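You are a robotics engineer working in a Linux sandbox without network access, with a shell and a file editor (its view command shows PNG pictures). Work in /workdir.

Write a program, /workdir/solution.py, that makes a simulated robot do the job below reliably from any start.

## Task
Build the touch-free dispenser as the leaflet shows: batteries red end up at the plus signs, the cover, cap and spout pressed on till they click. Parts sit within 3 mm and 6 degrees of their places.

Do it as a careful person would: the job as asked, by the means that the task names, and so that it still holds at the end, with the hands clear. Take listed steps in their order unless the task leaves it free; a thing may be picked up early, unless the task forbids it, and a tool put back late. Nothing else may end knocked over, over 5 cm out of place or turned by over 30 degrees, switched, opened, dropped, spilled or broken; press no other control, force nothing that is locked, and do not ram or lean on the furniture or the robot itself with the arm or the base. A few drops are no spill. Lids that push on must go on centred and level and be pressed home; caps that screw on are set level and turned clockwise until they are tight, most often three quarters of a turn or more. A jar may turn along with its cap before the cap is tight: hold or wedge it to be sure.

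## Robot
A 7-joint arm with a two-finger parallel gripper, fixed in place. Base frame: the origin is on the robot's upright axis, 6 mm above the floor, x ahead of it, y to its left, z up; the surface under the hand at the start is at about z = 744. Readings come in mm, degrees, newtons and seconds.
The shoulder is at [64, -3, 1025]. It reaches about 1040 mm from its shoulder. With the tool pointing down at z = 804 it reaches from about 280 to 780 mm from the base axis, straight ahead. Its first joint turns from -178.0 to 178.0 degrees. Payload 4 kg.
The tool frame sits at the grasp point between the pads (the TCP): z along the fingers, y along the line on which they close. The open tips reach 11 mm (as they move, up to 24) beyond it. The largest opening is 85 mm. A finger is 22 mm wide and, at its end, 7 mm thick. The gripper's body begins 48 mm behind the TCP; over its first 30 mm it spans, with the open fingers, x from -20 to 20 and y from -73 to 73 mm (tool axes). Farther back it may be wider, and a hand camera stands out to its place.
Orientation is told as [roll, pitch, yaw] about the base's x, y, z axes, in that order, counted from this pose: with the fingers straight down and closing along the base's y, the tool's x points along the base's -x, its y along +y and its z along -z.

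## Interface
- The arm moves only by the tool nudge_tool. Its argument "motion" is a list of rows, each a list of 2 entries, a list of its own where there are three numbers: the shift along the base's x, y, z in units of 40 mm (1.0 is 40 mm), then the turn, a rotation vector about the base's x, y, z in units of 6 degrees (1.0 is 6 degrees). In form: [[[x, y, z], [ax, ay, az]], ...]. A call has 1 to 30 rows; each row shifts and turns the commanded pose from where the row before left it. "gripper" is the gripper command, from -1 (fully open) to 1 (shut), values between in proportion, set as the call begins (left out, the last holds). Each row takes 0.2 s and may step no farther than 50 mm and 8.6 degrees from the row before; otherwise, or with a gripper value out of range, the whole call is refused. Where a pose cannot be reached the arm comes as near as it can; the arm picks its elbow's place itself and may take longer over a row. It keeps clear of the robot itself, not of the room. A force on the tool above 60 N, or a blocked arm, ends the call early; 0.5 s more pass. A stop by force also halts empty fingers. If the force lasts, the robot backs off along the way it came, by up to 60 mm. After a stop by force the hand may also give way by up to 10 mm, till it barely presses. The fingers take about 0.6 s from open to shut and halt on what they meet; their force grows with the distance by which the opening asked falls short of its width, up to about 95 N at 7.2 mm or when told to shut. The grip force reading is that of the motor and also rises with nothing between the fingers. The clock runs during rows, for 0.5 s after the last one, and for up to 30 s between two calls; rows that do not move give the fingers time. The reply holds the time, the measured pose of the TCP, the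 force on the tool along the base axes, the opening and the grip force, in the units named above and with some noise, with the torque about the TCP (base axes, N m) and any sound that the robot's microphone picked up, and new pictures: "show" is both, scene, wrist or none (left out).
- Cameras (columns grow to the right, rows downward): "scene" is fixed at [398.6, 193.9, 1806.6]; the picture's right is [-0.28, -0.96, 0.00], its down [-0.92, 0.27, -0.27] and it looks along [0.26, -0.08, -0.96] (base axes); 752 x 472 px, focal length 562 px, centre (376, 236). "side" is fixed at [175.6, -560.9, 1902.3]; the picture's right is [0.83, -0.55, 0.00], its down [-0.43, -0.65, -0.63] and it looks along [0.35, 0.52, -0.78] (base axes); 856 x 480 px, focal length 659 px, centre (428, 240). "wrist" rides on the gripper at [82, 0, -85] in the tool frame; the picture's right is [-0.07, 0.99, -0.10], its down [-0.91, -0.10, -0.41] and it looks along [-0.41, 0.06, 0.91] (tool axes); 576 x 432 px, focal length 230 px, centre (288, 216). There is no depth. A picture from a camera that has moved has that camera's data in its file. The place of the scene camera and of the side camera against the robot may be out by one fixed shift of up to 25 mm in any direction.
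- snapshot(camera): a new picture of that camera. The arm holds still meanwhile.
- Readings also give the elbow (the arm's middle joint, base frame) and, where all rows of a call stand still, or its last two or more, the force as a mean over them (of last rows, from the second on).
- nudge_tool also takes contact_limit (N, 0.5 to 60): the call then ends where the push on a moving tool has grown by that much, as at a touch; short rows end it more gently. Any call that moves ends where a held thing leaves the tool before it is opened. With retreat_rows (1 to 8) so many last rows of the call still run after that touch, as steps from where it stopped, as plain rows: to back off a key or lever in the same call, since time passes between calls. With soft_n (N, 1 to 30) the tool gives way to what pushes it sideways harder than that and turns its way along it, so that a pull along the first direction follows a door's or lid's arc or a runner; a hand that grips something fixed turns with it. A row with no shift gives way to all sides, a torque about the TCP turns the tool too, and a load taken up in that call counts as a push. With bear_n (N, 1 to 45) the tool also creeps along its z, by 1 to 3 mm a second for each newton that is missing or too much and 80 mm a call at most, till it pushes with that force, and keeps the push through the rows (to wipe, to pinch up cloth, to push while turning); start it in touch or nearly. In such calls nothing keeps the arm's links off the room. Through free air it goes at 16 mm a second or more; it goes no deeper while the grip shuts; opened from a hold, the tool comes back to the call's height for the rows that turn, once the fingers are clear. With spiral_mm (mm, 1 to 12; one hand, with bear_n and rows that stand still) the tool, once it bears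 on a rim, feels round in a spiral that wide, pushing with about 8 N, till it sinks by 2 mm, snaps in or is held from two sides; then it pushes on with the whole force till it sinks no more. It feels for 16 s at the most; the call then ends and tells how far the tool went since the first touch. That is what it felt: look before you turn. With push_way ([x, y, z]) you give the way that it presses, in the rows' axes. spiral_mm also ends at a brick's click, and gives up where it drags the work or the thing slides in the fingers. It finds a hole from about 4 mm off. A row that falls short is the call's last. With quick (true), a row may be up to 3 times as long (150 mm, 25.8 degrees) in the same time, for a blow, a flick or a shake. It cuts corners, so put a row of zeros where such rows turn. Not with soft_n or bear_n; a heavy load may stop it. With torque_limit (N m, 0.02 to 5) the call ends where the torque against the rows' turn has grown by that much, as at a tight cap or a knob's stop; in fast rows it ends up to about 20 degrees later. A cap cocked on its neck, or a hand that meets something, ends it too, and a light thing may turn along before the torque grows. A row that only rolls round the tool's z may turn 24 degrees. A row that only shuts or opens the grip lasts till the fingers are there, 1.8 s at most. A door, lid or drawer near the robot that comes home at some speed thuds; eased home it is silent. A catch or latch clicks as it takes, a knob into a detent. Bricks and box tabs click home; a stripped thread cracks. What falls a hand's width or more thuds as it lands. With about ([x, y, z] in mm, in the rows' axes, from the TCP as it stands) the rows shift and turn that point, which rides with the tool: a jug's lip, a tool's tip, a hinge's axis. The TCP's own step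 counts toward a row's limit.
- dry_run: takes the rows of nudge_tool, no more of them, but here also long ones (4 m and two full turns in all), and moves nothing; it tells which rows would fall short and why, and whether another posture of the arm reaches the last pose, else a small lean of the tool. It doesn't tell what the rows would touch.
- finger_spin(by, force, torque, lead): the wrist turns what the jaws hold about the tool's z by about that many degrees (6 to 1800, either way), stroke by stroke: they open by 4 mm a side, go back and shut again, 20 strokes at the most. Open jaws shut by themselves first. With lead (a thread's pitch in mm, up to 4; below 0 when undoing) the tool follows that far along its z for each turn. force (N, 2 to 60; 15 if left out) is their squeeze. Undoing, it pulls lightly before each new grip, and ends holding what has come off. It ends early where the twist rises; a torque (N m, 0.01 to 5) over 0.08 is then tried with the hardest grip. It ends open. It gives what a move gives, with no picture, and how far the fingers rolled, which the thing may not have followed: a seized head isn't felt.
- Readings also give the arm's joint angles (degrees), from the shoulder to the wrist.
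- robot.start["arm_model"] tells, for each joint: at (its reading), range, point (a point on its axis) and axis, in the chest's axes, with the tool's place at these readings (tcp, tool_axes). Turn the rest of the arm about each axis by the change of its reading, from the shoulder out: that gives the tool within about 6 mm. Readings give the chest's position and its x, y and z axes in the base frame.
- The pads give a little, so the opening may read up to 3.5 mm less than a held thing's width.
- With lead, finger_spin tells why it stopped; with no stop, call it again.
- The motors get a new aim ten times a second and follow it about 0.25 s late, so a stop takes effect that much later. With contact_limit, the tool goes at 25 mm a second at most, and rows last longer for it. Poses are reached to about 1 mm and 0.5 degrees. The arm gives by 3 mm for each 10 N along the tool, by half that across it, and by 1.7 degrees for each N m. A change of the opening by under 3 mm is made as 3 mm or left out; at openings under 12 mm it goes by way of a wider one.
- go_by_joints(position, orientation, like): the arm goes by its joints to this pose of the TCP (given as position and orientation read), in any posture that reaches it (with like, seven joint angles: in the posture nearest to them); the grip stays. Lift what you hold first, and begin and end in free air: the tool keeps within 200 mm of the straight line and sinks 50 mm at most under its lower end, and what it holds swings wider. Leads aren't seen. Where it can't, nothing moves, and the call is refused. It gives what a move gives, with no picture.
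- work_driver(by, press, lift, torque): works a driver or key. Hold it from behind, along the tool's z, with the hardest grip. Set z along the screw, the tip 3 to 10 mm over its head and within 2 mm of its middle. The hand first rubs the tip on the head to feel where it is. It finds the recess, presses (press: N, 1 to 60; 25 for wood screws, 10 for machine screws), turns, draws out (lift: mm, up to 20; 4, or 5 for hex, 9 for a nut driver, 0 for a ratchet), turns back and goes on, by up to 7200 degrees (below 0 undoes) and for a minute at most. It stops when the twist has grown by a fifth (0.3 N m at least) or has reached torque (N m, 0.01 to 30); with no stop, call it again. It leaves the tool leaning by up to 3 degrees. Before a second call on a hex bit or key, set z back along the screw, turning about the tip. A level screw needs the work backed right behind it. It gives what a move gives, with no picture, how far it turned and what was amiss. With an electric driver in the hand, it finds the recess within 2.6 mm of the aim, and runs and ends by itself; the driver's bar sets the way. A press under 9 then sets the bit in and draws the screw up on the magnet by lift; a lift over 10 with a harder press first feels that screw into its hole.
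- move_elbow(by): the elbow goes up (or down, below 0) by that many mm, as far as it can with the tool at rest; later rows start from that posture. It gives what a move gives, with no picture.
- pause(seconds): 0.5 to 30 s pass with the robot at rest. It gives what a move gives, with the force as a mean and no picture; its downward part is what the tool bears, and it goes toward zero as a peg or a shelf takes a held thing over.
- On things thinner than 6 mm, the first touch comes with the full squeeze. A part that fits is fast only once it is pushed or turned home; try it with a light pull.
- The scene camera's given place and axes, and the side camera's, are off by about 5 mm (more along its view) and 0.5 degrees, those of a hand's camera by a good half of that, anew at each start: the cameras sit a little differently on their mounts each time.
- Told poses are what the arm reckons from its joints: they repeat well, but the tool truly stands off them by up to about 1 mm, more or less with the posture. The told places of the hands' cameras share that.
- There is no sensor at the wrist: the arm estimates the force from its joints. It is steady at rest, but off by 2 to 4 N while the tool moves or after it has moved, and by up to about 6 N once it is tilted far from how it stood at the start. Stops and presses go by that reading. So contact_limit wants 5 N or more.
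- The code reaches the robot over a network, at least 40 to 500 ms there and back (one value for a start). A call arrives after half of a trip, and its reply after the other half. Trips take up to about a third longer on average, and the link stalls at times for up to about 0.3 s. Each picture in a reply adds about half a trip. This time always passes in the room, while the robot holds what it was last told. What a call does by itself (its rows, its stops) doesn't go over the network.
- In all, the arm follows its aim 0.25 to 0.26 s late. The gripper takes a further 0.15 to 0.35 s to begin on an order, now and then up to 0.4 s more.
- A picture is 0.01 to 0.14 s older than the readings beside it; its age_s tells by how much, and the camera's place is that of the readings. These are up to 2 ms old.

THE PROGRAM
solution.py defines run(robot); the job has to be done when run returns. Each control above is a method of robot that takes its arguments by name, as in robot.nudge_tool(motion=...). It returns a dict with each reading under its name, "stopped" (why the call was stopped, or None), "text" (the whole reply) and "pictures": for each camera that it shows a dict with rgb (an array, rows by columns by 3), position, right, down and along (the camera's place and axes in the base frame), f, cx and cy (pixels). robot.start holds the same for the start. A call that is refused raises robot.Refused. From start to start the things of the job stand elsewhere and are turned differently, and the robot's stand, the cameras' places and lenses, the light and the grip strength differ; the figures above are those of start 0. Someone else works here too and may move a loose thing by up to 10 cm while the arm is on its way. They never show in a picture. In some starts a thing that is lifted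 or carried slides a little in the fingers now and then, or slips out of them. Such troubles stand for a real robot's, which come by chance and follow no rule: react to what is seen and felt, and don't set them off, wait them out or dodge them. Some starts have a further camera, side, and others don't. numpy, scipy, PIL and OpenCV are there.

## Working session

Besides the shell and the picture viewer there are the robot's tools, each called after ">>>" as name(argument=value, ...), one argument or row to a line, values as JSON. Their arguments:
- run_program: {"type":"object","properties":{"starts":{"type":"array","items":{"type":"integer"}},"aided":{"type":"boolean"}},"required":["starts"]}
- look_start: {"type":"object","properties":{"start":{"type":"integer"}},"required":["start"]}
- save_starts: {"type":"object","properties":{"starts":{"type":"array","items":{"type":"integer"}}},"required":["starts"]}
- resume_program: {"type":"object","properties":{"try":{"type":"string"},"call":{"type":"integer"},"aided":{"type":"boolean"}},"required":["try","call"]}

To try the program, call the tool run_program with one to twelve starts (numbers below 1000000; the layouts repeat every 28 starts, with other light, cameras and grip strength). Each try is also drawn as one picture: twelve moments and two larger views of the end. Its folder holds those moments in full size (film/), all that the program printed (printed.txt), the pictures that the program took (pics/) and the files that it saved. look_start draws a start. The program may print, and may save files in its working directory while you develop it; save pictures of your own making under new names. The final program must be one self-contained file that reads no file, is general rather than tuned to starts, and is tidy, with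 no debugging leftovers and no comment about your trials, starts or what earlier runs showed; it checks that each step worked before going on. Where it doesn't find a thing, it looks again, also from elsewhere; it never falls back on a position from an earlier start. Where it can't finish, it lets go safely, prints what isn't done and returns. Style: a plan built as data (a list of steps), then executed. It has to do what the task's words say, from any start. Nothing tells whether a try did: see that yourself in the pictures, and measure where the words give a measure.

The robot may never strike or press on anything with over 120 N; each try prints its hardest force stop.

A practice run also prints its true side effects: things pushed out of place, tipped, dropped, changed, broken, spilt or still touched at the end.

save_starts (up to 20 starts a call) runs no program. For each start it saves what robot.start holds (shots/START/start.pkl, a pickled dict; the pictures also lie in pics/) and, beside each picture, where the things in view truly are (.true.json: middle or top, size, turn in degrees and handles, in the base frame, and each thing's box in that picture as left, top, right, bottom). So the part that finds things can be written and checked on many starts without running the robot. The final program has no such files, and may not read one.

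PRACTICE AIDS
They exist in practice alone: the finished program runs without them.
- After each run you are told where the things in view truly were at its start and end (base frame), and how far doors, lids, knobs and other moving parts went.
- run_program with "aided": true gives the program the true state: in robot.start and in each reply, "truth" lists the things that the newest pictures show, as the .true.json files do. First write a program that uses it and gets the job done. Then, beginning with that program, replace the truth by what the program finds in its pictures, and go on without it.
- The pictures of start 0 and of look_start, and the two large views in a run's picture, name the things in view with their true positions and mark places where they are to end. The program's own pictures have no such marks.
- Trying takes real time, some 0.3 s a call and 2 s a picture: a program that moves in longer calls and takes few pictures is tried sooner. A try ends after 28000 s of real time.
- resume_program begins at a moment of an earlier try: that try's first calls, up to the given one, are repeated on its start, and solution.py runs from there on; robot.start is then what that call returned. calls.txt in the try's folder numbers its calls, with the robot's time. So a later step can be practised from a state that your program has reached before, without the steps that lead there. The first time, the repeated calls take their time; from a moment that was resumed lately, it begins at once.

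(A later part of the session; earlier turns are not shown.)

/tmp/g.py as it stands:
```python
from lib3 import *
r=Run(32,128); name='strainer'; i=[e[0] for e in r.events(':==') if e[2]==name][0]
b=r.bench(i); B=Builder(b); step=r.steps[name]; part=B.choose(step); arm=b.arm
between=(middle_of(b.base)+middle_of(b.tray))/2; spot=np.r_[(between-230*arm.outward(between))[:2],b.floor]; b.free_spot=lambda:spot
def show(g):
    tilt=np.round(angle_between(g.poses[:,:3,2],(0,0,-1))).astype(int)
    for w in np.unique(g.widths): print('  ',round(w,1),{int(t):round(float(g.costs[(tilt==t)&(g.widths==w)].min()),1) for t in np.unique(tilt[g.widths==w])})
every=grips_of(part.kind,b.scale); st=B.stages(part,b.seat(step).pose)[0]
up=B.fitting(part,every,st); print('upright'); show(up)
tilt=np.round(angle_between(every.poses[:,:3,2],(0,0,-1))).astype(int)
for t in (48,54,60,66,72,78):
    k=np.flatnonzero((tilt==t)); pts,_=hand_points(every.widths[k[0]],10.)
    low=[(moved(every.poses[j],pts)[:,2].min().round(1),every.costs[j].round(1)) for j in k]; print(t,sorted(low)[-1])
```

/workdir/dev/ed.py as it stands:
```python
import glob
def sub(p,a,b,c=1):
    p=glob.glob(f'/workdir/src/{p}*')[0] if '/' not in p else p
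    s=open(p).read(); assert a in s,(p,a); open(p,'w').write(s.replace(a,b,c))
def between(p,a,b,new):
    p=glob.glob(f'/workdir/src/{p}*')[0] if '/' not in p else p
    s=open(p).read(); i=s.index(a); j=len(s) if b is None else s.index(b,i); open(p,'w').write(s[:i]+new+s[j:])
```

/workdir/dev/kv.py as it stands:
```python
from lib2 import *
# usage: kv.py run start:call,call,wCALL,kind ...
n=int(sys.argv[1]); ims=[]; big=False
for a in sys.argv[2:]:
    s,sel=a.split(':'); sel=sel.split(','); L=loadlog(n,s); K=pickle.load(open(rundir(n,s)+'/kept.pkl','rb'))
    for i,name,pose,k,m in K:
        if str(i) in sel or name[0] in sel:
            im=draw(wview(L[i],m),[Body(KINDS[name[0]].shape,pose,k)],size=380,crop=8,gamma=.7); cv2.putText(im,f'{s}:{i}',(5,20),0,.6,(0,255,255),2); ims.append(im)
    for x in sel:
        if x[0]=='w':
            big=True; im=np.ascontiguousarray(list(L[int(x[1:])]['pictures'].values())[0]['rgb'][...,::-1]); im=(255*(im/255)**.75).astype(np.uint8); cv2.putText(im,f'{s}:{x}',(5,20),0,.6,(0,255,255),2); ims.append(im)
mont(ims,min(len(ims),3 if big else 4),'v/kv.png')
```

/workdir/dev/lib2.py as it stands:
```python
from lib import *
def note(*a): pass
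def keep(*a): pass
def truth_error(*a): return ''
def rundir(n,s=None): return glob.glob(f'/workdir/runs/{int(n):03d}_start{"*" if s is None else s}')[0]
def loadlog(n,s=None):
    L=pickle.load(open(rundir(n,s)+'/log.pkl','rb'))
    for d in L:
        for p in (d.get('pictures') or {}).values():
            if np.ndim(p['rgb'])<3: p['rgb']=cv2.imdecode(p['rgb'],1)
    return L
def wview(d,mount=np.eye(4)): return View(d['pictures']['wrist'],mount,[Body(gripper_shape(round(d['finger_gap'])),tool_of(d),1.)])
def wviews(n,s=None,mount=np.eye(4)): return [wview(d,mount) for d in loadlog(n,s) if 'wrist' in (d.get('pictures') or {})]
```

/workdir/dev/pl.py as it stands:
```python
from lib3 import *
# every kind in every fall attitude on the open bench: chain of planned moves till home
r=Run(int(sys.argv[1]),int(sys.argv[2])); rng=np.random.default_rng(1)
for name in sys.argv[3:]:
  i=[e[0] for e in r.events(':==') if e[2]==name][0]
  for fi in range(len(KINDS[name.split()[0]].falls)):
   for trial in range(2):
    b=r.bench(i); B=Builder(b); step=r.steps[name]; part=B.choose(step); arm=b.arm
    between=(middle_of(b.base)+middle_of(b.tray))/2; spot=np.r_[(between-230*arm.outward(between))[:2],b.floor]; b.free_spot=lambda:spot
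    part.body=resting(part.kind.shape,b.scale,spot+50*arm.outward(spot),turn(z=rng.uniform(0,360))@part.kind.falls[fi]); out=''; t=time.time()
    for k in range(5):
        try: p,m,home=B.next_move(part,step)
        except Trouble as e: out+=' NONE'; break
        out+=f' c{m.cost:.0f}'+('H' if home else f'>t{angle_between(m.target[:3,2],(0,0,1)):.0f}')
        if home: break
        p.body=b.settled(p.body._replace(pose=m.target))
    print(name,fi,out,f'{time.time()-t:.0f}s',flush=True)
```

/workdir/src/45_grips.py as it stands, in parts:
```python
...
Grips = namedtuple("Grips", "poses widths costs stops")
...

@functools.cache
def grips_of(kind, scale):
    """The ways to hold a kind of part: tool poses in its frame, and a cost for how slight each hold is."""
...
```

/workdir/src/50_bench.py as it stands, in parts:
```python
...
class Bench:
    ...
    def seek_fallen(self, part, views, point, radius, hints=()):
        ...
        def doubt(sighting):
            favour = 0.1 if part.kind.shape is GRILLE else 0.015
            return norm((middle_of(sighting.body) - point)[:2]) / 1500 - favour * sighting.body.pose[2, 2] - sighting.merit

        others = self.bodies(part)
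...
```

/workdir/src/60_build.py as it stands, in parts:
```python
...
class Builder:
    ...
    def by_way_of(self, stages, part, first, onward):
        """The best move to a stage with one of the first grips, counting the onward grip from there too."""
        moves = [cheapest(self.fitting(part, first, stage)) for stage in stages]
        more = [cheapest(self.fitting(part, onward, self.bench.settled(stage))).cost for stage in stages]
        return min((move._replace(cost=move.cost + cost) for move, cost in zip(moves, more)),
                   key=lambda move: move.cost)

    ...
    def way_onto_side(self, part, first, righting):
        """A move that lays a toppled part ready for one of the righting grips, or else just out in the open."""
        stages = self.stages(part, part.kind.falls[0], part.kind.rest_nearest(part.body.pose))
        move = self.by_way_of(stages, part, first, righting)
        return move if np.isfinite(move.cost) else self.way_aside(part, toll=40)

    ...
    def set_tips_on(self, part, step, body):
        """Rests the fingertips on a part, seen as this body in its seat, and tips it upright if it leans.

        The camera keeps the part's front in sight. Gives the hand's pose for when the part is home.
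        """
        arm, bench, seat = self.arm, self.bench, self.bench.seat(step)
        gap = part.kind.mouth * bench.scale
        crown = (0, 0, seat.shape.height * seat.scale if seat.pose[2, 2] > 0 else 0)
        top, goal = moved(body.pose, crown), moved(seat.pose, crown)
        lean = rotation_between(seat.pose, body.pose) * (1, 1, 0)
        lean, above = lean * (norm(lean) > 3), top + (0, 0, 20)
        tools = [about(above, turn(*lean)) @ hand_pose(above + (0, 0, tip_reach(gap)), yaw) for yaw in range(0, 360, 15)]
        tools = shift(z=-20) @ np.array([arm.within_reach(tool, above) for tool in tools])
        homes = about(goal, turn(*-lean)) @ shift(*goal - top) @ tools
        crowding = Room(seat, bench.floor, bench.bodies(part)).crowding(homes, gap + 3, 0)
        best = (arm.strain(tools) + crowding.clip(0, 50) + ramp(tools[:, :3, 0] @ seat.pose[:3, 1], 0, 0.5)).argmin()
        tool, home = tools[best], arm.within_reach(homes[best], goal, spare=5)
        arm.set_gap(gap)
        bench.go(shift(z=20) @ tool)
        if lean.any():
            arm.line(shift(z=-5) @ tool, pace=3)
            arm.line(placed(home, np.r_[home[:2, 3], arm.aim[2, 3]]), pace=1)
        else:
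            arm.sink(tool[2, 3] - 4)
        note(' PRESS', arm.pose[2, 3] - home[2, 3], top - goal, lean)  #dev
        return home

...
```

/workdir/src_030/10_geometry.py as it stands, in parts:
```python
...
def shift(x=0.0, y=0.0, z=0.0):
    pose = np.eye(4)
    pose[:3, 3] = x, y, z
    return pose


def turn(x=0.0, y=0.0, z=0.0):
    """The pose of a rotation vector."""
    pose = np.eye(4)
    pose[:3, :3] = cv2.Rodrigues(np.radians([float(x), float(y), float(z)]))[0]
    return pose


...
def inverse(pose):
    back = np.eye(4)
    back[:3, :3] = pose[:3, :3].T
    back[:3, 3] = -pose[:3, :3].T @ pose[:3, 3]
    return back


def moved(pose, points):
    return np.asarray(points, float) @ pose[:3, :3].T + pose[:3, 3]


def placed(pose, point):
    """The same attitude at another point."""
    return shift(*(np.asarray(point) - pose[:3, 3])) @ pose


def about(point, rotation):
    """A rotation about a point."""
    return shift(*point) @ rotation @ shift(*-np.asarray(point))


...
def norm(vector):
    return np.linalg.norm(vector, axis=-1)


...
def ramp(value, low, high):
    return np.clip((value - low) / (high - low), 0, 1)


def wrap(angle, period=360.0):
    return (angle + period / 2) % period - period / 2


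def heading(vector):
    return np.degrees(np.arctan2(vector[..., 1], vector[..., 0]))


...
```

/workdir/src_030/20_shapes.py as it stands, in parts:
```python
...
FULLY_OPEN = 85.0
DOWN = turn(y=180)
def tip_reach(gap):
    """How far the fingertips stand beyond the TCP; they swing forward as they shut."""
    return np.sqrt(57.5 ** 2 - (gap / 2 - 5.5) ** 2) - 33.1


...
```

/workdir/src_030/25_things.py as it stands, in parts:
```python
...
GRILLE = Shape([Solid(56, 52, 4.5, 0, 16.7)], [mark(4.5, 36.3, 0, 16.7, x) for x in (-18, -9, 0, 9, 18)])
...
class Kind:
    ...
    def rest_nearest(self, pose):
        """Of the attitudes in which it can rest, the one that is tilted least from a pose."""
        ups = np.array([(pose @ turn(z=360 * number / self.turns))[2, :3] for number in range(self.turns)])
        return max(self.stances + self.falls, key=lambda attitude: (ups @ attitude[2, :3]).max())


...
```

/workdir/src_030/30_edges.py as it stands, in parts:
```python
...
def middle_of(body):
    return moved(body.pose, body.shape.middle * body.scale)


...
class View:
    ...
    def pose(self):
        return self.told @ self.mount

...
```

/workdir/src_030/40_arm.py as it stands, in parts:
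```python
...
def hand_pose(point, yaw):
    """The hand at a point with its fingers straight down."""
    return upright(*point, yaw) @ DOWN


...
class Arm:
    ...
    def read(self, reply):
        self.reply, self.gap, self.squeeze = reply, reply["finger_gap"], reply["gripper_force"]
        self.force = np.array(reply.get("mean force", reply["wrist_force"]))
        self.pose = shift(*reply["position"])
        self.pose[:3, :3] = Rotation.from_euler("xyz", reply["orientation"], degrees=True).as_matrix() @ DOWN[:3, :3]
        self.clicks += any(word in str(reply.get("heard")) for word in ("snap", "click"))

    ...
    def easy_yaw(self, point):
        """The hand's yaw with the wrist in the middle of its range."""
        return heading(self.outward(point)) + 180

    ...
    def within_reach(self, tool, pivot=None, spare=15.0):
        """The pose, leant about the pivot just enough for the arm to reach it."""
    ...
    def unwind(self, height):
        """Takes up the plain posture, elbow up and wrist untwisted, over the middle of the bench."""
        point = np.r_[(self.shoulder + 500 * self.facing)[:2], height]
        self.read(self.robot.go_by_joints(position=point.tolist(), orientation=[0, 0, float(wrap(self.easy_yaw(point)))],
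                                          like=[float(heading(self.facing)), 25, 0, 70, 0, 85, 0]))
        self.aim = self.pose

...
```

```bash
cd /workdir && export OMP_NUM_THREADS=1 PYTHONPATH=$PYTHONPATH:dev; python - <<'E'
from ed import *
between('45','@functools.cache\ndef grips_of','@functools.cache\ndef hand_points','''def grips_on(hold, shape, scale):
    """The ways to squeeze a hold: tool pose in the part's frame, width, and a cost for how slight the grip is.

    A narrow band is also taken with the pads' corners.
    """
    frame, (flat, width, height) = placed(hold.frame, hold.frame[:3, 3] * scale), hold.half * scale
    tip = np.array([0, 0, tip_reach(2 * width)])
    face = np.array([(x, 0, z) for x in np.linspace(-flat, flat, int(flat) | 1)
                     for z in np.linspace(-height, height, int(height * 1.5) + 2)])
    edges = moved(inverse(frame), shape.edges[:, :3] * scale)
    surface = np.unique(np.c_[edges[:, 0].round(), np.abs(edges[:, 1]) > width + 0.5, edges[:, 2].round()], axis=0)
    deepest = np.where(surface[:, 1] > 0, 0.9, -40)
    anchors = np.array([(8 * x, 0, z) for x in range(-int(flat / 11), int(flat / 11) + 1)
                        for z in np.linspace(3 - height, height - 3, int(height / 7) + 2)])
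    asides = (0, -5, 5) if flat + height > 5 else (0, -5, 5, -8.5, 8.5)
    pad_points = tip + [(x, 0, -depth) for x in asides for depth in (3, 4, 5, 7, 11)]
    for flip, tilt in itertools.product((0, 180), range(-180, 180, 6)):
        attitude = turn(y=tilt) @ turn(z=flip) @ DOWN
        origins = ((anchors @ attitude[:3, :3])[:, None] - pad_points).reshape(-1, 3)
        touch, whole = (points @ attitude[:3, :3] - origins[:, None] - tip for points in (face, surface))
        on_pad = (np.abs(touch[..., 0]) < 11) & (touch[..., 2] < 0.01) & (touch[..., 2] > -36)
        centres = (touch * on_pad[..., None]).sum(1) / on_pad.sum(1)[:, None]
        spreads = np.sqrt((norm(touch - centres[:, None]) ** 2 * on_pad).sum(1) / on_pad.sum(1))
        depths = np.where(on_pad, -touch[..., 2], 0).max(1)
        off_axis = norm(moved(frame @ attitude, centres + origins + tip)[:, :2])
        costs = (4 / spreads) ** 2 + (9 / depths) ** 2 + (centres[:, 0] / 10) ** 2 + off_axis / 12
        costs += 3 * ramp(2 * width, 65, 80)
        fouls = (np.abs(whole[..., 0]) < np.where(whole[..., 2] < -40, 30, 12)) & (whole[..., 2] < deepest)
        sound = (costs < 9) & ~fouls.any(1) & (on_pad & (np.abs(touch[..., 0]) < 7)).any(1)
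        for origin, cost in zip(origins[sound], costs[sound]):
            yield frame @ attitude @ shift(*origin), 2 * width, cost


@functools.cache
def grips_of(kind, scale):
    """All the ways to hold a kind of part."""
    grips = [(*grip, np.zeros((0, 4, 4))) for hold in kind.holds if 2 * hold.half[1] * scale <= FULLY_OPEN - 4.5
             for grip in grips_on(hold, kind.shape, scale)]
    return Grips(*map(np.array, zip(*grips)))


''')
sub('40','''        self.read(self.robot.go_by_joints(position=point.tolist(), orientation=[0, 0, float(wrap(self.easy_yaw(point)))],
                                          like=[float(heading(self.facing)), 25, 0, 70, 0, 85, 0]))
''','''        yaw, posture = float(wrap(self.easy_yaw(point))), [float(heading(self.facing)), 25, 0, 70, 0, 85, 0]
        self.read(self.robot.go_by_joints(position=point.tolist(), orientation=[0, 0, yaw], like=posture))
''')
sub('50','''            favour = 0.1 if part.kind.shape is GRILLE else 0.015
            return norm((middle_of(sighting.body) - point)[:2]) / 1500 - favour * sighting.body.pose[2, 2] - sighting.merit
''','''            favour = (0.1 if part.kind.shape is GRILLE else 0.015) * sighting.body.pose[2, 2]
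            return norm((middle_of(sighting.body) - point)[:2]) / 1500 - favour - sighting.merit
''')
sub('60','''        tools = [about(above, turn(*lean)) @ hand_pose(above + (0, 0, tip_reach(gap)), yaw) for yaw in range(0, 360, 15)]
        tools = shift(z=-20) @ np.array([arm.within_reach(tool, above) for tool in tools])
''','''        tools = [hand_pose(above + (0, 0, tip_reach(gap)), yaw) for yaw in range(0, 360, 15)]
        tools = shift(z=-20) @ np.array([arm.within_reach(about(above, turn(*lean)) @ tool, above) for tool in tools])
''')
sub('60','''        stages = self.stages(part, part.kind.falls[0], part.kind.rest_nearest(part.body.pose))
        move = self.by_way_of(stages, part, first, righting)
''','''        side, nearest = part.kind.falls[0], part.kind.rest_nearest(part.body.pose)
        stages = self.stages(part, side) if nearest is side else self.stages(part, side, nearest)
        move = self.by_way_of(stages, part, first, righting)
''')
E
python /tmp/g.py | head -3; timeout 500 python dev/pl.py 32 128 strainer & python - <<'E'
import glob,numpy as np
A={};B={}
exec(''.join(open(f).read() for f in sorted(glob.glob('/workdir/src_030/*.py'))),A); exec(''.join(open(f).read() for f in sorted(glob.glob('/workdir/src/*.py'))),B)
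for k in A['KINDS']:
    a,b=A['grips_of'](A['KINDS'][k],1.01),B['grips_of'](B['KINDS'][k],1.01); print(k,len(a.costs),len(b.costs),len(a.costs)==len(b.costs) and np.allclose(a.poses,b.poses) and np.allclose(a.costs,b.costs))
E
python dev/kv.py 30 38:w478,w480,w482; wait
```

```text
upright
   28.9 {0: 6.0, 6: 6.4, 36: 10.0, 42: 11.1, 48: 12.3, 54: 12.6, 60: 16.2, 72: 21.0}
48 (np.float64(33.0), np.float64(7.8))
strainer 0  c18>t84 c22>t0 c6H 30s
tank 29688 29688 True
spout 23772 23772 True
pump 31152 31152 True
cap 25352 25352 True
strainer 8272 8332 False
grille 59924 59924 True
cover 49792 49792 True
battery 10994 10994 True
strainer 0  c23>t0 c6H 10s
strainer 1  c30>t84 c22>t0 c6H 18s
strainer 1  c30>t84 c22>t0 c6H 18s
```

View /workdir/v/kv.png

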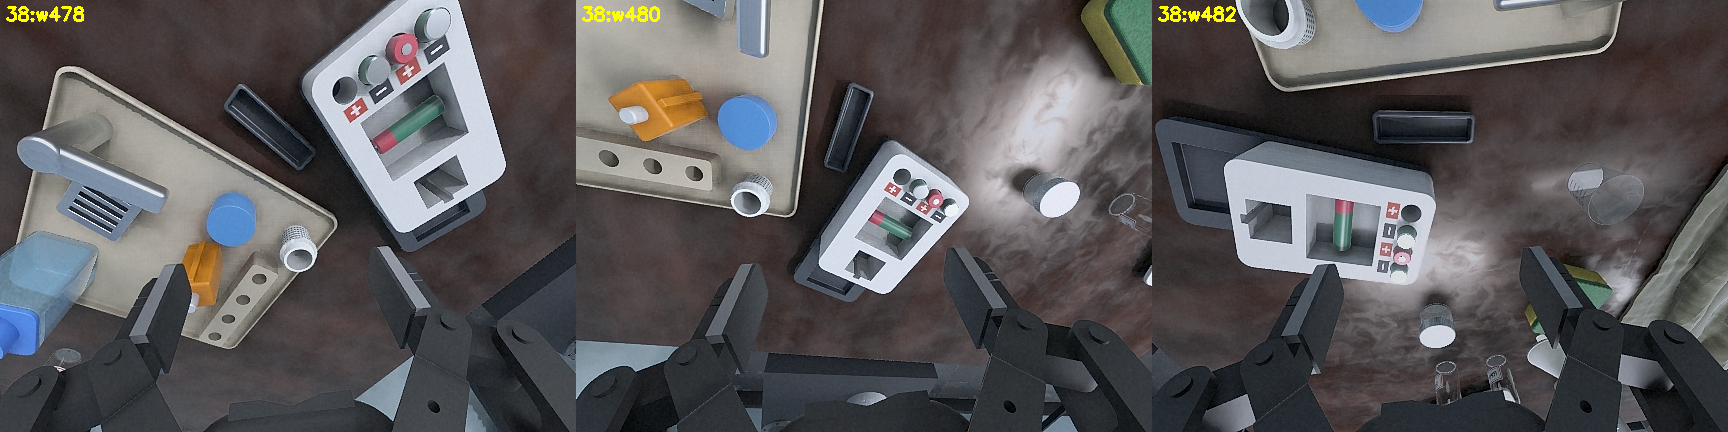

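```bash
cd /workdir && cat mk.sh && ./mk.sh && wc -l solution.py && python -c "import ast;ast.parse(open('solution.py').read())" && cat src/60_build.py
```

```text
#!/bin/sh
cd /workdir
if [ "$1" = final ]; then cat src/*.py | grep -v '#dev$' > solution.py; else cat src/*.py dev/hooks.py $1 > solution.py; fi
python -c "import ast;ast.parse(open('solution.py').read())"; wc -l solution.py
1891 solution.py
1891 solution.py


# ------------------------------------------------------------------ building

Move = namedtuple("Move", "cost grip width pick target")


def cheapest(grips):
    """The best of the grips, as a move from its first stop to its last."""
    if not len(grips.costs):
        return Move(np.inf, None, None, None, None)
    grip, width, cost, stops = (field[grips.costs.argmin()] for field in grips)
    return Move(cost, grip, width, stops[0], stops[-1] @ inverse(grip))


def backed_off(tool, body, width, distance):
    """A hand drawn back along its fingers till their tips are so far short of a body."""
    return tool @ shift(z=moved(inverse(tool), corners_of(body))[:, 2].min() - tip_reach(width) - distance)


class Builder:
    """Carries out the steps."""

    FIRM, HARDEST = 30.0, 52.0

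    def __init__(self, bench):
        self.arm, self.bench, self.misses = bench.arm, bench, 0

    def fitting(self, part, grips, body, lift=LIFT, play=PICK_PLAY, slants=(0,), without=(), turns=None):
        room = Room(body, self.bench.floor, self.bench.bodies(part, *without))
        return fitting(self.arm, grips, turns or part.kind.turns, slants, body, room, lift, play)

    def grips_now(self, part, without=()):
        """The grips that the hand can take on a part as it is, or the one that it has."""
        bench = self.bench
        if bench.held:
            return Grips(*(np.array([field]) for field in (bench.grip, bench.width, 0.0, [self.arm.pose])))
        slants = (0, -4, 4, -8, 8, -12, 12) if part.kind.turns == 2 else (0,)
        return self.fitting(part, grips_of(part.kind, bench.scale), part.body, slants=slants, without=without)

    def stages(self, part, *attitudes):
        """A part put down on a free spot, or an upright spout on its peg, turned every way."""
        bench = self.bench
        if bench.takes_peg(part.kind.shape, attitudes[0]):
            peg = moved(bench.tray.pose, bench.peg)
            return [Body(SPOUT, upright(*peg, yaw), bench.scale) for yaw in range(0, 360, 30)]
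        spot = bench.free_spot()
        return [resting(part.kind.shape, bench.scale, spot, turn(z=yaw) @ attitude)
                for attitude in attitudes for yaw in range(0, max(part.kind.sweep(attitude), 1), 30)]

    def by_way_of(self, stages, part, first, onward):
        """The best move to a stage with one of the first grips, counting the onward grip from there too."""
        moves = [cheapest(self.fitting(part, first, stage)) for stage in stages]
        more = [cheapest(self.fitting(part, onward, self.bench.settled(stage))).cost for stage in stages]
        return min((move._replace(cost=move.cost + cost) for move, cost in zip(moves, more)),
                   key=lambda move: move.cost)

    def next_move(self, part, step):
        """Which part to move next and how, and whether that takes it home.

        If it has toppled, or no good grip serves both where it is and at its seat, it is put down elsewhere
        to be gripped anew. If it is hemmed in, a neighbour is put aside first.
        """
        seat, lift, every = self.bench.seat(step), step.stroke + HOVER, grips_of(part.kind, self.bench.scale)
        toppled = angle_between(part.body.pose[:3, 2], seat.pose[:3, 2]) > 45
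        first = self.grips_now(part)
        direct = cheapest(self.fitting(part, first, seat, lift, RELEASE_PLAY))
        last = self.fitting(part, every, seat, lift, RELEASE_PLAY)
        detour = cheapest(last).cost + 5
        if direct.cost < detour and not toppled:
            return part, direct, True
        options = [(direct.cost + 30 * toppled, part, direct)]
        if len(first.costs):
            stages = self.stages(part, seat.pose)
            move = self.by_way_of(stages, part, first, last)
            options.append((move.cost, part, move))
            if toppled and move.cost > 20:
                move = self.way_onto_side(part, first, self.fitting(part, every, stages[0], turns=12))
                options.append((move.cost + detour, part, move))
        other = self.in_the_way(part) if cheapest(first).cost > 8 else None
        if other:
            move = self.way_aside(other)
            options.append((move.cost + detour, other, move))
        cost, mover, move = min(options, key=lambda option: option[0])
        if not np.isfinite(cost):
            raise Trouble(f"the {part.kind.name} cannot be gripped")
        return mover, move, move is direct

    def way_onto_side(self, part, first, righting):
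        """A move that lays a toppled part ready for one of the righting grips, or else just out in the open."""
        side, nearest = part.kind.falls[0], part.kind.rest_nearest(part.body.pose)
        stages = self.stages(part, side) if nearest is side else self.stages(part, side, nearest)
        move = self.by_way_of(stages, part, first, righting)
        return move if np.isfinite(move.cost) else self.way_aside(part, toll=40)

    def in_the_way(self, part):
        """The loose neighbour that hinders gripping a part most and can itself be gripped, if any."""
        neighbours = {other for other in self.bench.loose() if other is not part and other.kind.shape is not SPOUT
                      and norm(middle_of(other.body) - middle_of(part.body)) < 160}
        alone, worst, most = cheapest(self.grips_now(part, without=neighbours)).cost, None, 0.5
        for other in neighbours if np.isfinite(alone) else ():
            hindrance = cheapest(self.grips_now(part, without=neighbours - {other})).cost - alone
            hindrance = min(hindrance, 20) - cheapest(self.grips_now(other)).cost / 10
            if hindrance > most:
                worst, most = other, hindrance
        return worst

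    def way_aside(self, part, toll=0):
        """The best move that puts a part down elsewhere, the same way up or nearly."""
        grips, stages = self.grips_now(part), self.stages(part, part.kind.rest_nearest(part.body.pose))
        move = min((cheapest(self.fitting(part, grips, stage)) for stage in stages), key=lambda move: move.cost)
        return move._replace(cost=move.cost + toll)

    def approach(self, part, move, wary):
        """Comes down to a part in two stages, looking each time; gives the pose for gripping it."""
        arm, bench = self.arm, self.bench
        grip = inverse(part.body.pose) @ move.pick
        near = backed_off(move.pick, part.body, move.width, 18)
        arm.set_gap(FULLY_OPEN)
        bench.go(arm.within_reach(shift(z=max(bench.ceiling() + 22 - near[2, 3], 0)) @ near, spare=5))
        far = bench.look()
        bench.sight_loose(part, [far])
        if wary and bench.check([far]):
            raise Trouble(f"something near the {part.kind.name} is not where it was")
        arm.set_gap(move.width + PICK_PLAY)
        arm.line(arm.within_reach(backed_off(part.body.pose @ grip, part.body, move.width, 18), spare=5), pace=15)
        bench.sight_loose(part, [far, bench.look()])
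        return part.body.pose @ grip

    def pick(self, part, move, wary):
        """Grips a part, a thin-walled one more gently, and lifts it."""
        arm, bench = self.arm, self.bench
        tool = self.approach(part, move, wary)
        arm.line(tool, pace=5, contact_limit=arm.TOUCH)
        note(' down', (arm.pose - tool)[:3, 3], bool(arm.reply['stopped']))  #dev
        if arm.pose[2, 3] - tool[2, 3] > 2:
            part.lost = True
            raise Trouble(f"the fingers met something beside the {part.kind.name}")
        error = (inverse(tool) @ arm.pose)[:3, 3] * (1, 0, 1)
        arm.set_gap(move.width - 4.5)
        note(' grip', arm.gap - move.width, arm.reply['gripper_force'], arm.force)  #dev
        if arm.squeeze < (28 if part.kind.mouth else 42):
            arm.set_gap(move.width - 7.7)
            note(' grip', arm.gap - move.width, arm.reply['gripper_force'], arm.force)  #dev
        bench.held, bench.grip, bench.width, self.misses = part, move.grip @ shift(*error), move.width, 0
        bench.feel_held()
        arm.line(shift(z=LIFT) @ arm.aim, pace=6)
        note(' lift', arm.force)  #dev
        bench.feel_held()

    def carry(self, pose):
        """Carries the held part over everything and down to a pose, looking at it twice; gives the last picture."""
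        arm, bench, grip = self.arm, self.bench, self.bench.grip
        for go, height in ((bench.go, 25), (arm.line, 0)):
            go(arm.within_reach(shift(z=height) @ pose @ bench.grip, spare=4))
            view = bench.look()
            before, after = arm.pose @ inverse(grip), bench.carried().pose
            if norm(rotation_between(before, after)) > 5 or norm((after - before)[:2, 3]) > 5:
                raise Trouble(f"the {bench.held.kind.name} has shifted in the fingers")
        return view

    def release(self):
        arm, bench, part = self.arm, self.bench, self.bench.held
        part.body, bench.held = bench.carried(), None
        arm.set_gap(bench.width + RELEASE_PLAY)
        arm.line(arm.within_reach(backed_off(arm.aim, part.body, bench.width, 20), spare=4))

    def put_down(self, target):
        arm, bench, part = self.arm, self.bench, self.bench.held
        self.carry(shift(z=25) @ target)
        if bench.takes_peg(part.kind.shape, target):
            self.enter(placed(target, moved(bench.tray.pose, bench.peg)), PEG)
        else:
            arm.line(shift(z=12) @ target @ bench.grip)
            self.lower(target)
        self.release()
        part.body = bench.settled(part.body)

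    def proud(self, home):
        """How far the held part is above a pose."""
        return (self.arm.pose - home @ self.bench.grip)[2, 3]

    def lower(self, home):
        """Lowers the held part till it rests on something, at a pose or before."""
        arm = self.arm
        for depth in (3.5, 9):
            if depth < 5 or self.proud(home) < -2:
                arm.sink(arm.pose[2, 3] - self.proud(home) - depth)
        self.bench.feel_held()

    def line_up(self, home, stroke):
        """Brings the held part's foot just over the mouth of its seat."""
        arm, bench = self.arm, self.bench
        corners = corners_of(bench.held.body._replace(pose=home))
        foot = moved(inverse(home), np.r_[home[:2, 3], corners[:, 2].min()])
        arm.line(shift(z=stroke + 3) @ home @ bench.grip, pace=5, still=1, contact_limit=arm.TOUCH)
        for _ in range(4):
            point = moved(bench.carried().pose, foot)
            error = (moved(home, foot) - point) * (1, 1, 0)
            note(' align', error[:2], rotation_between(bench.carried().pose, home))  #dev
            if norm(error) < 0.3:
                break
            arm.trim(point, 0.8 * error)

    def wriggle(self, home):
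        """Twists a round part to and fro under a light push. A host that has play then slips under its middle."""
        arm = self.arm
        poses = []
        for phase in np.linspace(0, np.pi, 17)[1:]:
            sway = 1.5 * np.sin(phase) * np.array([np.cos(3 * phase), np.sin(3 * phase)])
            poses.append(shift(*sway) @ about(home[:3, 3], turn(z=10 * np.sin(4 * phase))) @ arm.aim)
        arm.follow(poses, bear_n=5, push_way=[0, 0, -1])
        note(' WRIGGLE', self.proud(home), arm.reply['stopped'], arm.force, (arm.pose - home @ self.bench.grip)[:2, 3])  #dev
        self.bench.feel_held()

    def dab(self, home, stroke):
        """Feels for the mouth of a seat by light touches in widening rings; dragged, a slim part swings in the pads."""
        arm = self.arm
        spots = [radius * turn(z=360 * number / count)[:2, 0]
                 for radius, count in ((0, 1), (1.4, 6), (2.7, 12)) for number in range(count)]
        for spot in spots:
            self.line_up(shift(*spot) @ home, stroke)
            arm.sink(arm.pose[2, 3] - 10, pace=1)
            note(' dab', spot, self.proud(home) - stroke, bool(arm.reply['stopped']))  #dev
            self.bench.feel_held()
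            if not stroke - 5 < self.proud(home) < stroke + 2.5:
                break

    def enter(self, home, stroke, tight=0, wobbly=False):
        """Lowers the held part gently as far as it should go freely, feeling round for the way if it catches."""
        arm, bench = self.arm, self.bench
        stroke, free = stroke * bench.scale, tight * bench.scale + 3
        if bench.held.kind.shape is BATTERY:
            self.dab(home, stroke)
        else:
            self.line_up(home, stroke)
        self.lower(home)
        note(' in', self.proud(home), 'of', stroke, bool(arm.reply['stopped']), arm.force, arm.clicks)  #dev
        for _ in range(2):
            if wobbly and max(free, stroke / 2) < self.proud(home) < stroke + 8:
                self.wriggle(home)
        before = stroke + 12
        while free < self.proud(home) < before - 5:
            before = self.proud(home)
            arm.follow([], still=2, bear_n=10, spiral_mm=3, push_way=[0, 0, -1])
            note(' SPIRAL', self.proud(home), arm.reply['stopped'], arm.force, (arm.pose - home @ self.bench.grip)[:2, 3])  #dev
            bench.feel_held()
        if self.proud(home) > max(free, stroke / 2):
            arm.line(shift(z=stroke + 8 - min(self.proud(home), stroke)) @ arm.aim, pace=5)
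            self.misses += 1
            raise Trouble(f"the {bench.held.kind.name} does not go in")

    def insert(self, step, target):
        """Takes the held part into its seat and lets go of it; tells whether it was felt or heard to go home."""
        arm, bench = self.arm, self.bench
        seat, clicks = inverse(bench.base.pose) @ target, arm.clicks
        view = self.carry(shift(z=step.stroke + HOVER) @ target)
        base = bench.sight_base(view)
        if base is None:
            bench.find_base()
            raise Trouble("the base is not where it was")
        aside = bench.sight_host(step, view)
        home = base.pose @ seat if aside is None else shift(*aside) @ bench.base.pose @ seat
        self.enter(home, step.stroke, step.tight, wobbly=step.host is TANK)
        felt = abs(self.proud(home)) < 2
        if step.tight:
            force, goal = (self.HARDEST, -4) if step.clicks else (min(0.7 * arm.squeeze, self.FIRM), 0.5)
            arm.bear_down(force, lambda: arm.clicks > clicks or self.proud(home) < goal, home @ bench.grip)
            bench.feel_held()
        self.release()
        return arm.clicks > clicks if step.tight else felt

    def set_tips_on(self, part, step, body):
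        """Rests the fingertips on a part, seen as this body in its seat, and tips it upright if it leans.

        The camera keeps the part's front in sight. Gives the hand's pose for when the part is home.
        """
        arm, bench, seat = self.arm, self.bench, self.bench.seat(step)
        gap = part.kind.mouth * bench.scale
        crown = (0, 0, seat.shape.height * seat.scale if seat.pose[2, 2] > 0 else 0)
        top, goal = moved(body.pose, crown), moved(seat.pose, crown)
        lean = rotation_between(seat.pose, body.pose) * (1, 1, 0)
        lean, above = lean * (norm(lean) > 3), top + (0, 0, 20)
        tools = [hand_pose(above + (0, 0, tip_reach(gap)), yaw) for yaw in range(0, 360, 15)]
        tools = shift(z=-20) @ np.array([arm.within_reach(about(above, turn(*lean)) @ tool, above) for tool in tools])
        homes = about(goal, turn(*-lean)) @ shift(*goal - top) @ tools
        crowding = Room(seat, bench.floor, bench.bodies(part)).crowding(homes, gap + 3, 0)
        best = (arm.strain(tools) + crowding.clip(0, 50) + ramp(tools[:, :3, 0] @ seat.pose[:3, 1], 0, 0.5)).argmin()
        tool, home = tools[best], arm.within_reach(homes[best], goal, spare=5)
        arm.set_gap(gap)
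        bench.go(shift(z=20) @ tool)
        if lean.any():
            arm.line(shift(z=-5) @ tool, pace=3)
            arm.line(placed(home, np.r_[home[:2, 3], arm.aim[2, 3]]), pace=1)
        else:
            arm.sink(tool[2, 3] - 4)
        note(' PRESS', arm.pose[2, 3] - home[2, 3], top - goal, lean)  #dev
        return home

    def press(self, part, step, body):
        """Presses a part into its seat with the fingertips; tells whether it was felt or heard to go home.

        The spout may swivel under them, so it is watched.
        """
        def done():
            if arm.clicks > clicks or arm.pose[2, 3] < home[2, 3] - 5:
                return True
            return body.shape is SPOUT and bench.turned(bench.in_seat(part, step, [arm.picture()]).body, step) > 4

        arm, bench, clicks = self.arm, self.bench, self.arm.clicks
        home = self.set_tips_on(part, step, body)
        arm.bear_down(self.HARDEST if step.tight else self.FIRM, done, home)
        level = abs(arm.pose[2, 3] - home[2, 3]) < 2
        arm.line(shift(z=20) @ arm.aim)
        return arm.clicks > clicks if step.clicks else level

    def confirm(self, part, step, felt):
        """Makes sure that a part is home, pressing on it if need be.

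        A catch counts only once it is heard. It holds the part as it stands, so a turned one is not pressed.
        """
        bench = self.bench
        body = bench.sight_seated(part, step, felt)
        home = felt if step.tight else bench.is_home(body, step)
        if not home and (felt if body is None else not step.clicks or bench.turned(body, step) < 3):
            felt = self.press(part, step, body or bench.seat(step))
            body = bench.sight_seated(part, step, felt)
            home = felt or not step.clicks and bench.is_home(body, step)
        if not home:
            part.body, part.lost = body or part.body, body is None
            jammed = body and step.tight and not step.clicks
            raise (Impasse if jammed else Trouble)(f"the {part.kind.name} is not in its place")
        if step.clicks and not bench.is_home(body, step):
            print(f"{step.name}: it has clicked, but does not look square in its place")
        part.step = step

    def choose(self, step):
        """The loose part that suits a step best. A fallen one goes first, as it may lie in the way."""
        seat = self.bench.seat(step)
        loose = [part for part in self.bench.loose() if part.kind is step.kind]
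        if not loose:
            raise Impasse(f"no {step.kind.name} is to be found")
        return max(loose, key=lambda part: part.body.pose[:3, 2] @ seat.pose[:3, 2] + 1.5 * part.fallen)

    def rise(self):
        """Takes the empty hand straight up, over everything, and opens it."""
        arm = self.arm
        arm.travel(arm.within_reach(placed(arm.aim, np.r_[arm.aim[:2, 3], self.bench.ceiling() + 30])), 0)
        arm.set_gap(FULLY_OPEN)

    def attempt(self, step):
        """Moves one part once; tells whether the step is done.

        A part that keeps missing its seat is put down and gripped anew. One that slips over it may have dropped in.
        """
        bench = self.bench
        if self.misses >= 2:
            self.let_go()
        astray = any(part.lost for part in bench.parts) and not bench.held
        if astray:
            self.rise()
            bench.search([step.kind], bench.look_round(middle_of(bench.tray)))
        part, move, home = self.next_move(bench.held or self.choose(step), step)
        note('==', step.name, part.kind.name, move.cost, home, 'lean', angle_between(move.pick[:3, 2], (0, 0, -1)), 'w', move.width, 't', self.arm.reply['t'])  #dev
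        if not bench.held:
            self.pick(part, move, wary=not astray)
        if not home:
            self.put_down(move.target)
            return False
        try:
            felt = self.insert(step, move.target)
        except Slip:
            if norm((part.body.pose - move.target)[:2, 3]) > 20:
                raise
            self.rise()
            felt = False
        self.confirm(part, step, felt)
        return True

    def let_go(self):
        """Puts down whatever is held, as it hangs."""
        bench = self.bench
        if bench.held:
            move = self.way_aside(bench.held)
            if move.target is None:
                raise Trouble(f"the {bench.held.kind.name} cannot be put down")
            self.put_down(move.target)
        return True

    def withdraw(self):
        """Takes the hand up and back, clear of everything."""
        arm, bench = self.arm, self.bench
        point = np.r_[(arm.shoulder + 400 * arm.facing)[:2], bench.floor + 340]
        return arm.travel(hand_pose(point, arm.easy_yaw(point)), bench.floor + 260)


def persist(robot, name, action, tries):
    """Repeats an action till it gives a result; None if it never does."""
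    for _ in range(tries):
        try:
            result = action()
        except (Trouble, robot.Refused) as trouble:
            print(f"{name}: {trouble}")
            note('TROUBLE', trouble)  #dev
            if isinstance(trouble, Impasse):
                break
            continue
        if result:
            return result
    return None


def run(robot):
    bench = Bench(Arm(robot))
    builder = Builder(bench)
    plus_signs = persist(robot, "survey", bench.survey, 3)
    plan = plan_for(plus_signs or [True] * len(WELLS))
    while plus_signs and plan and persist(robot, plan[0].name, lambda: builder.attempt(plan[0]), 12):
        plan.pop(0)
    persist(robot, "letting go", builder.let_go, 3)
    persist(robot, "withdrawing", builder.withdraw, 2)
    print("Not done: " + ", ".join(step.name for step in plan) if plan else "The dispenser is built.")
```

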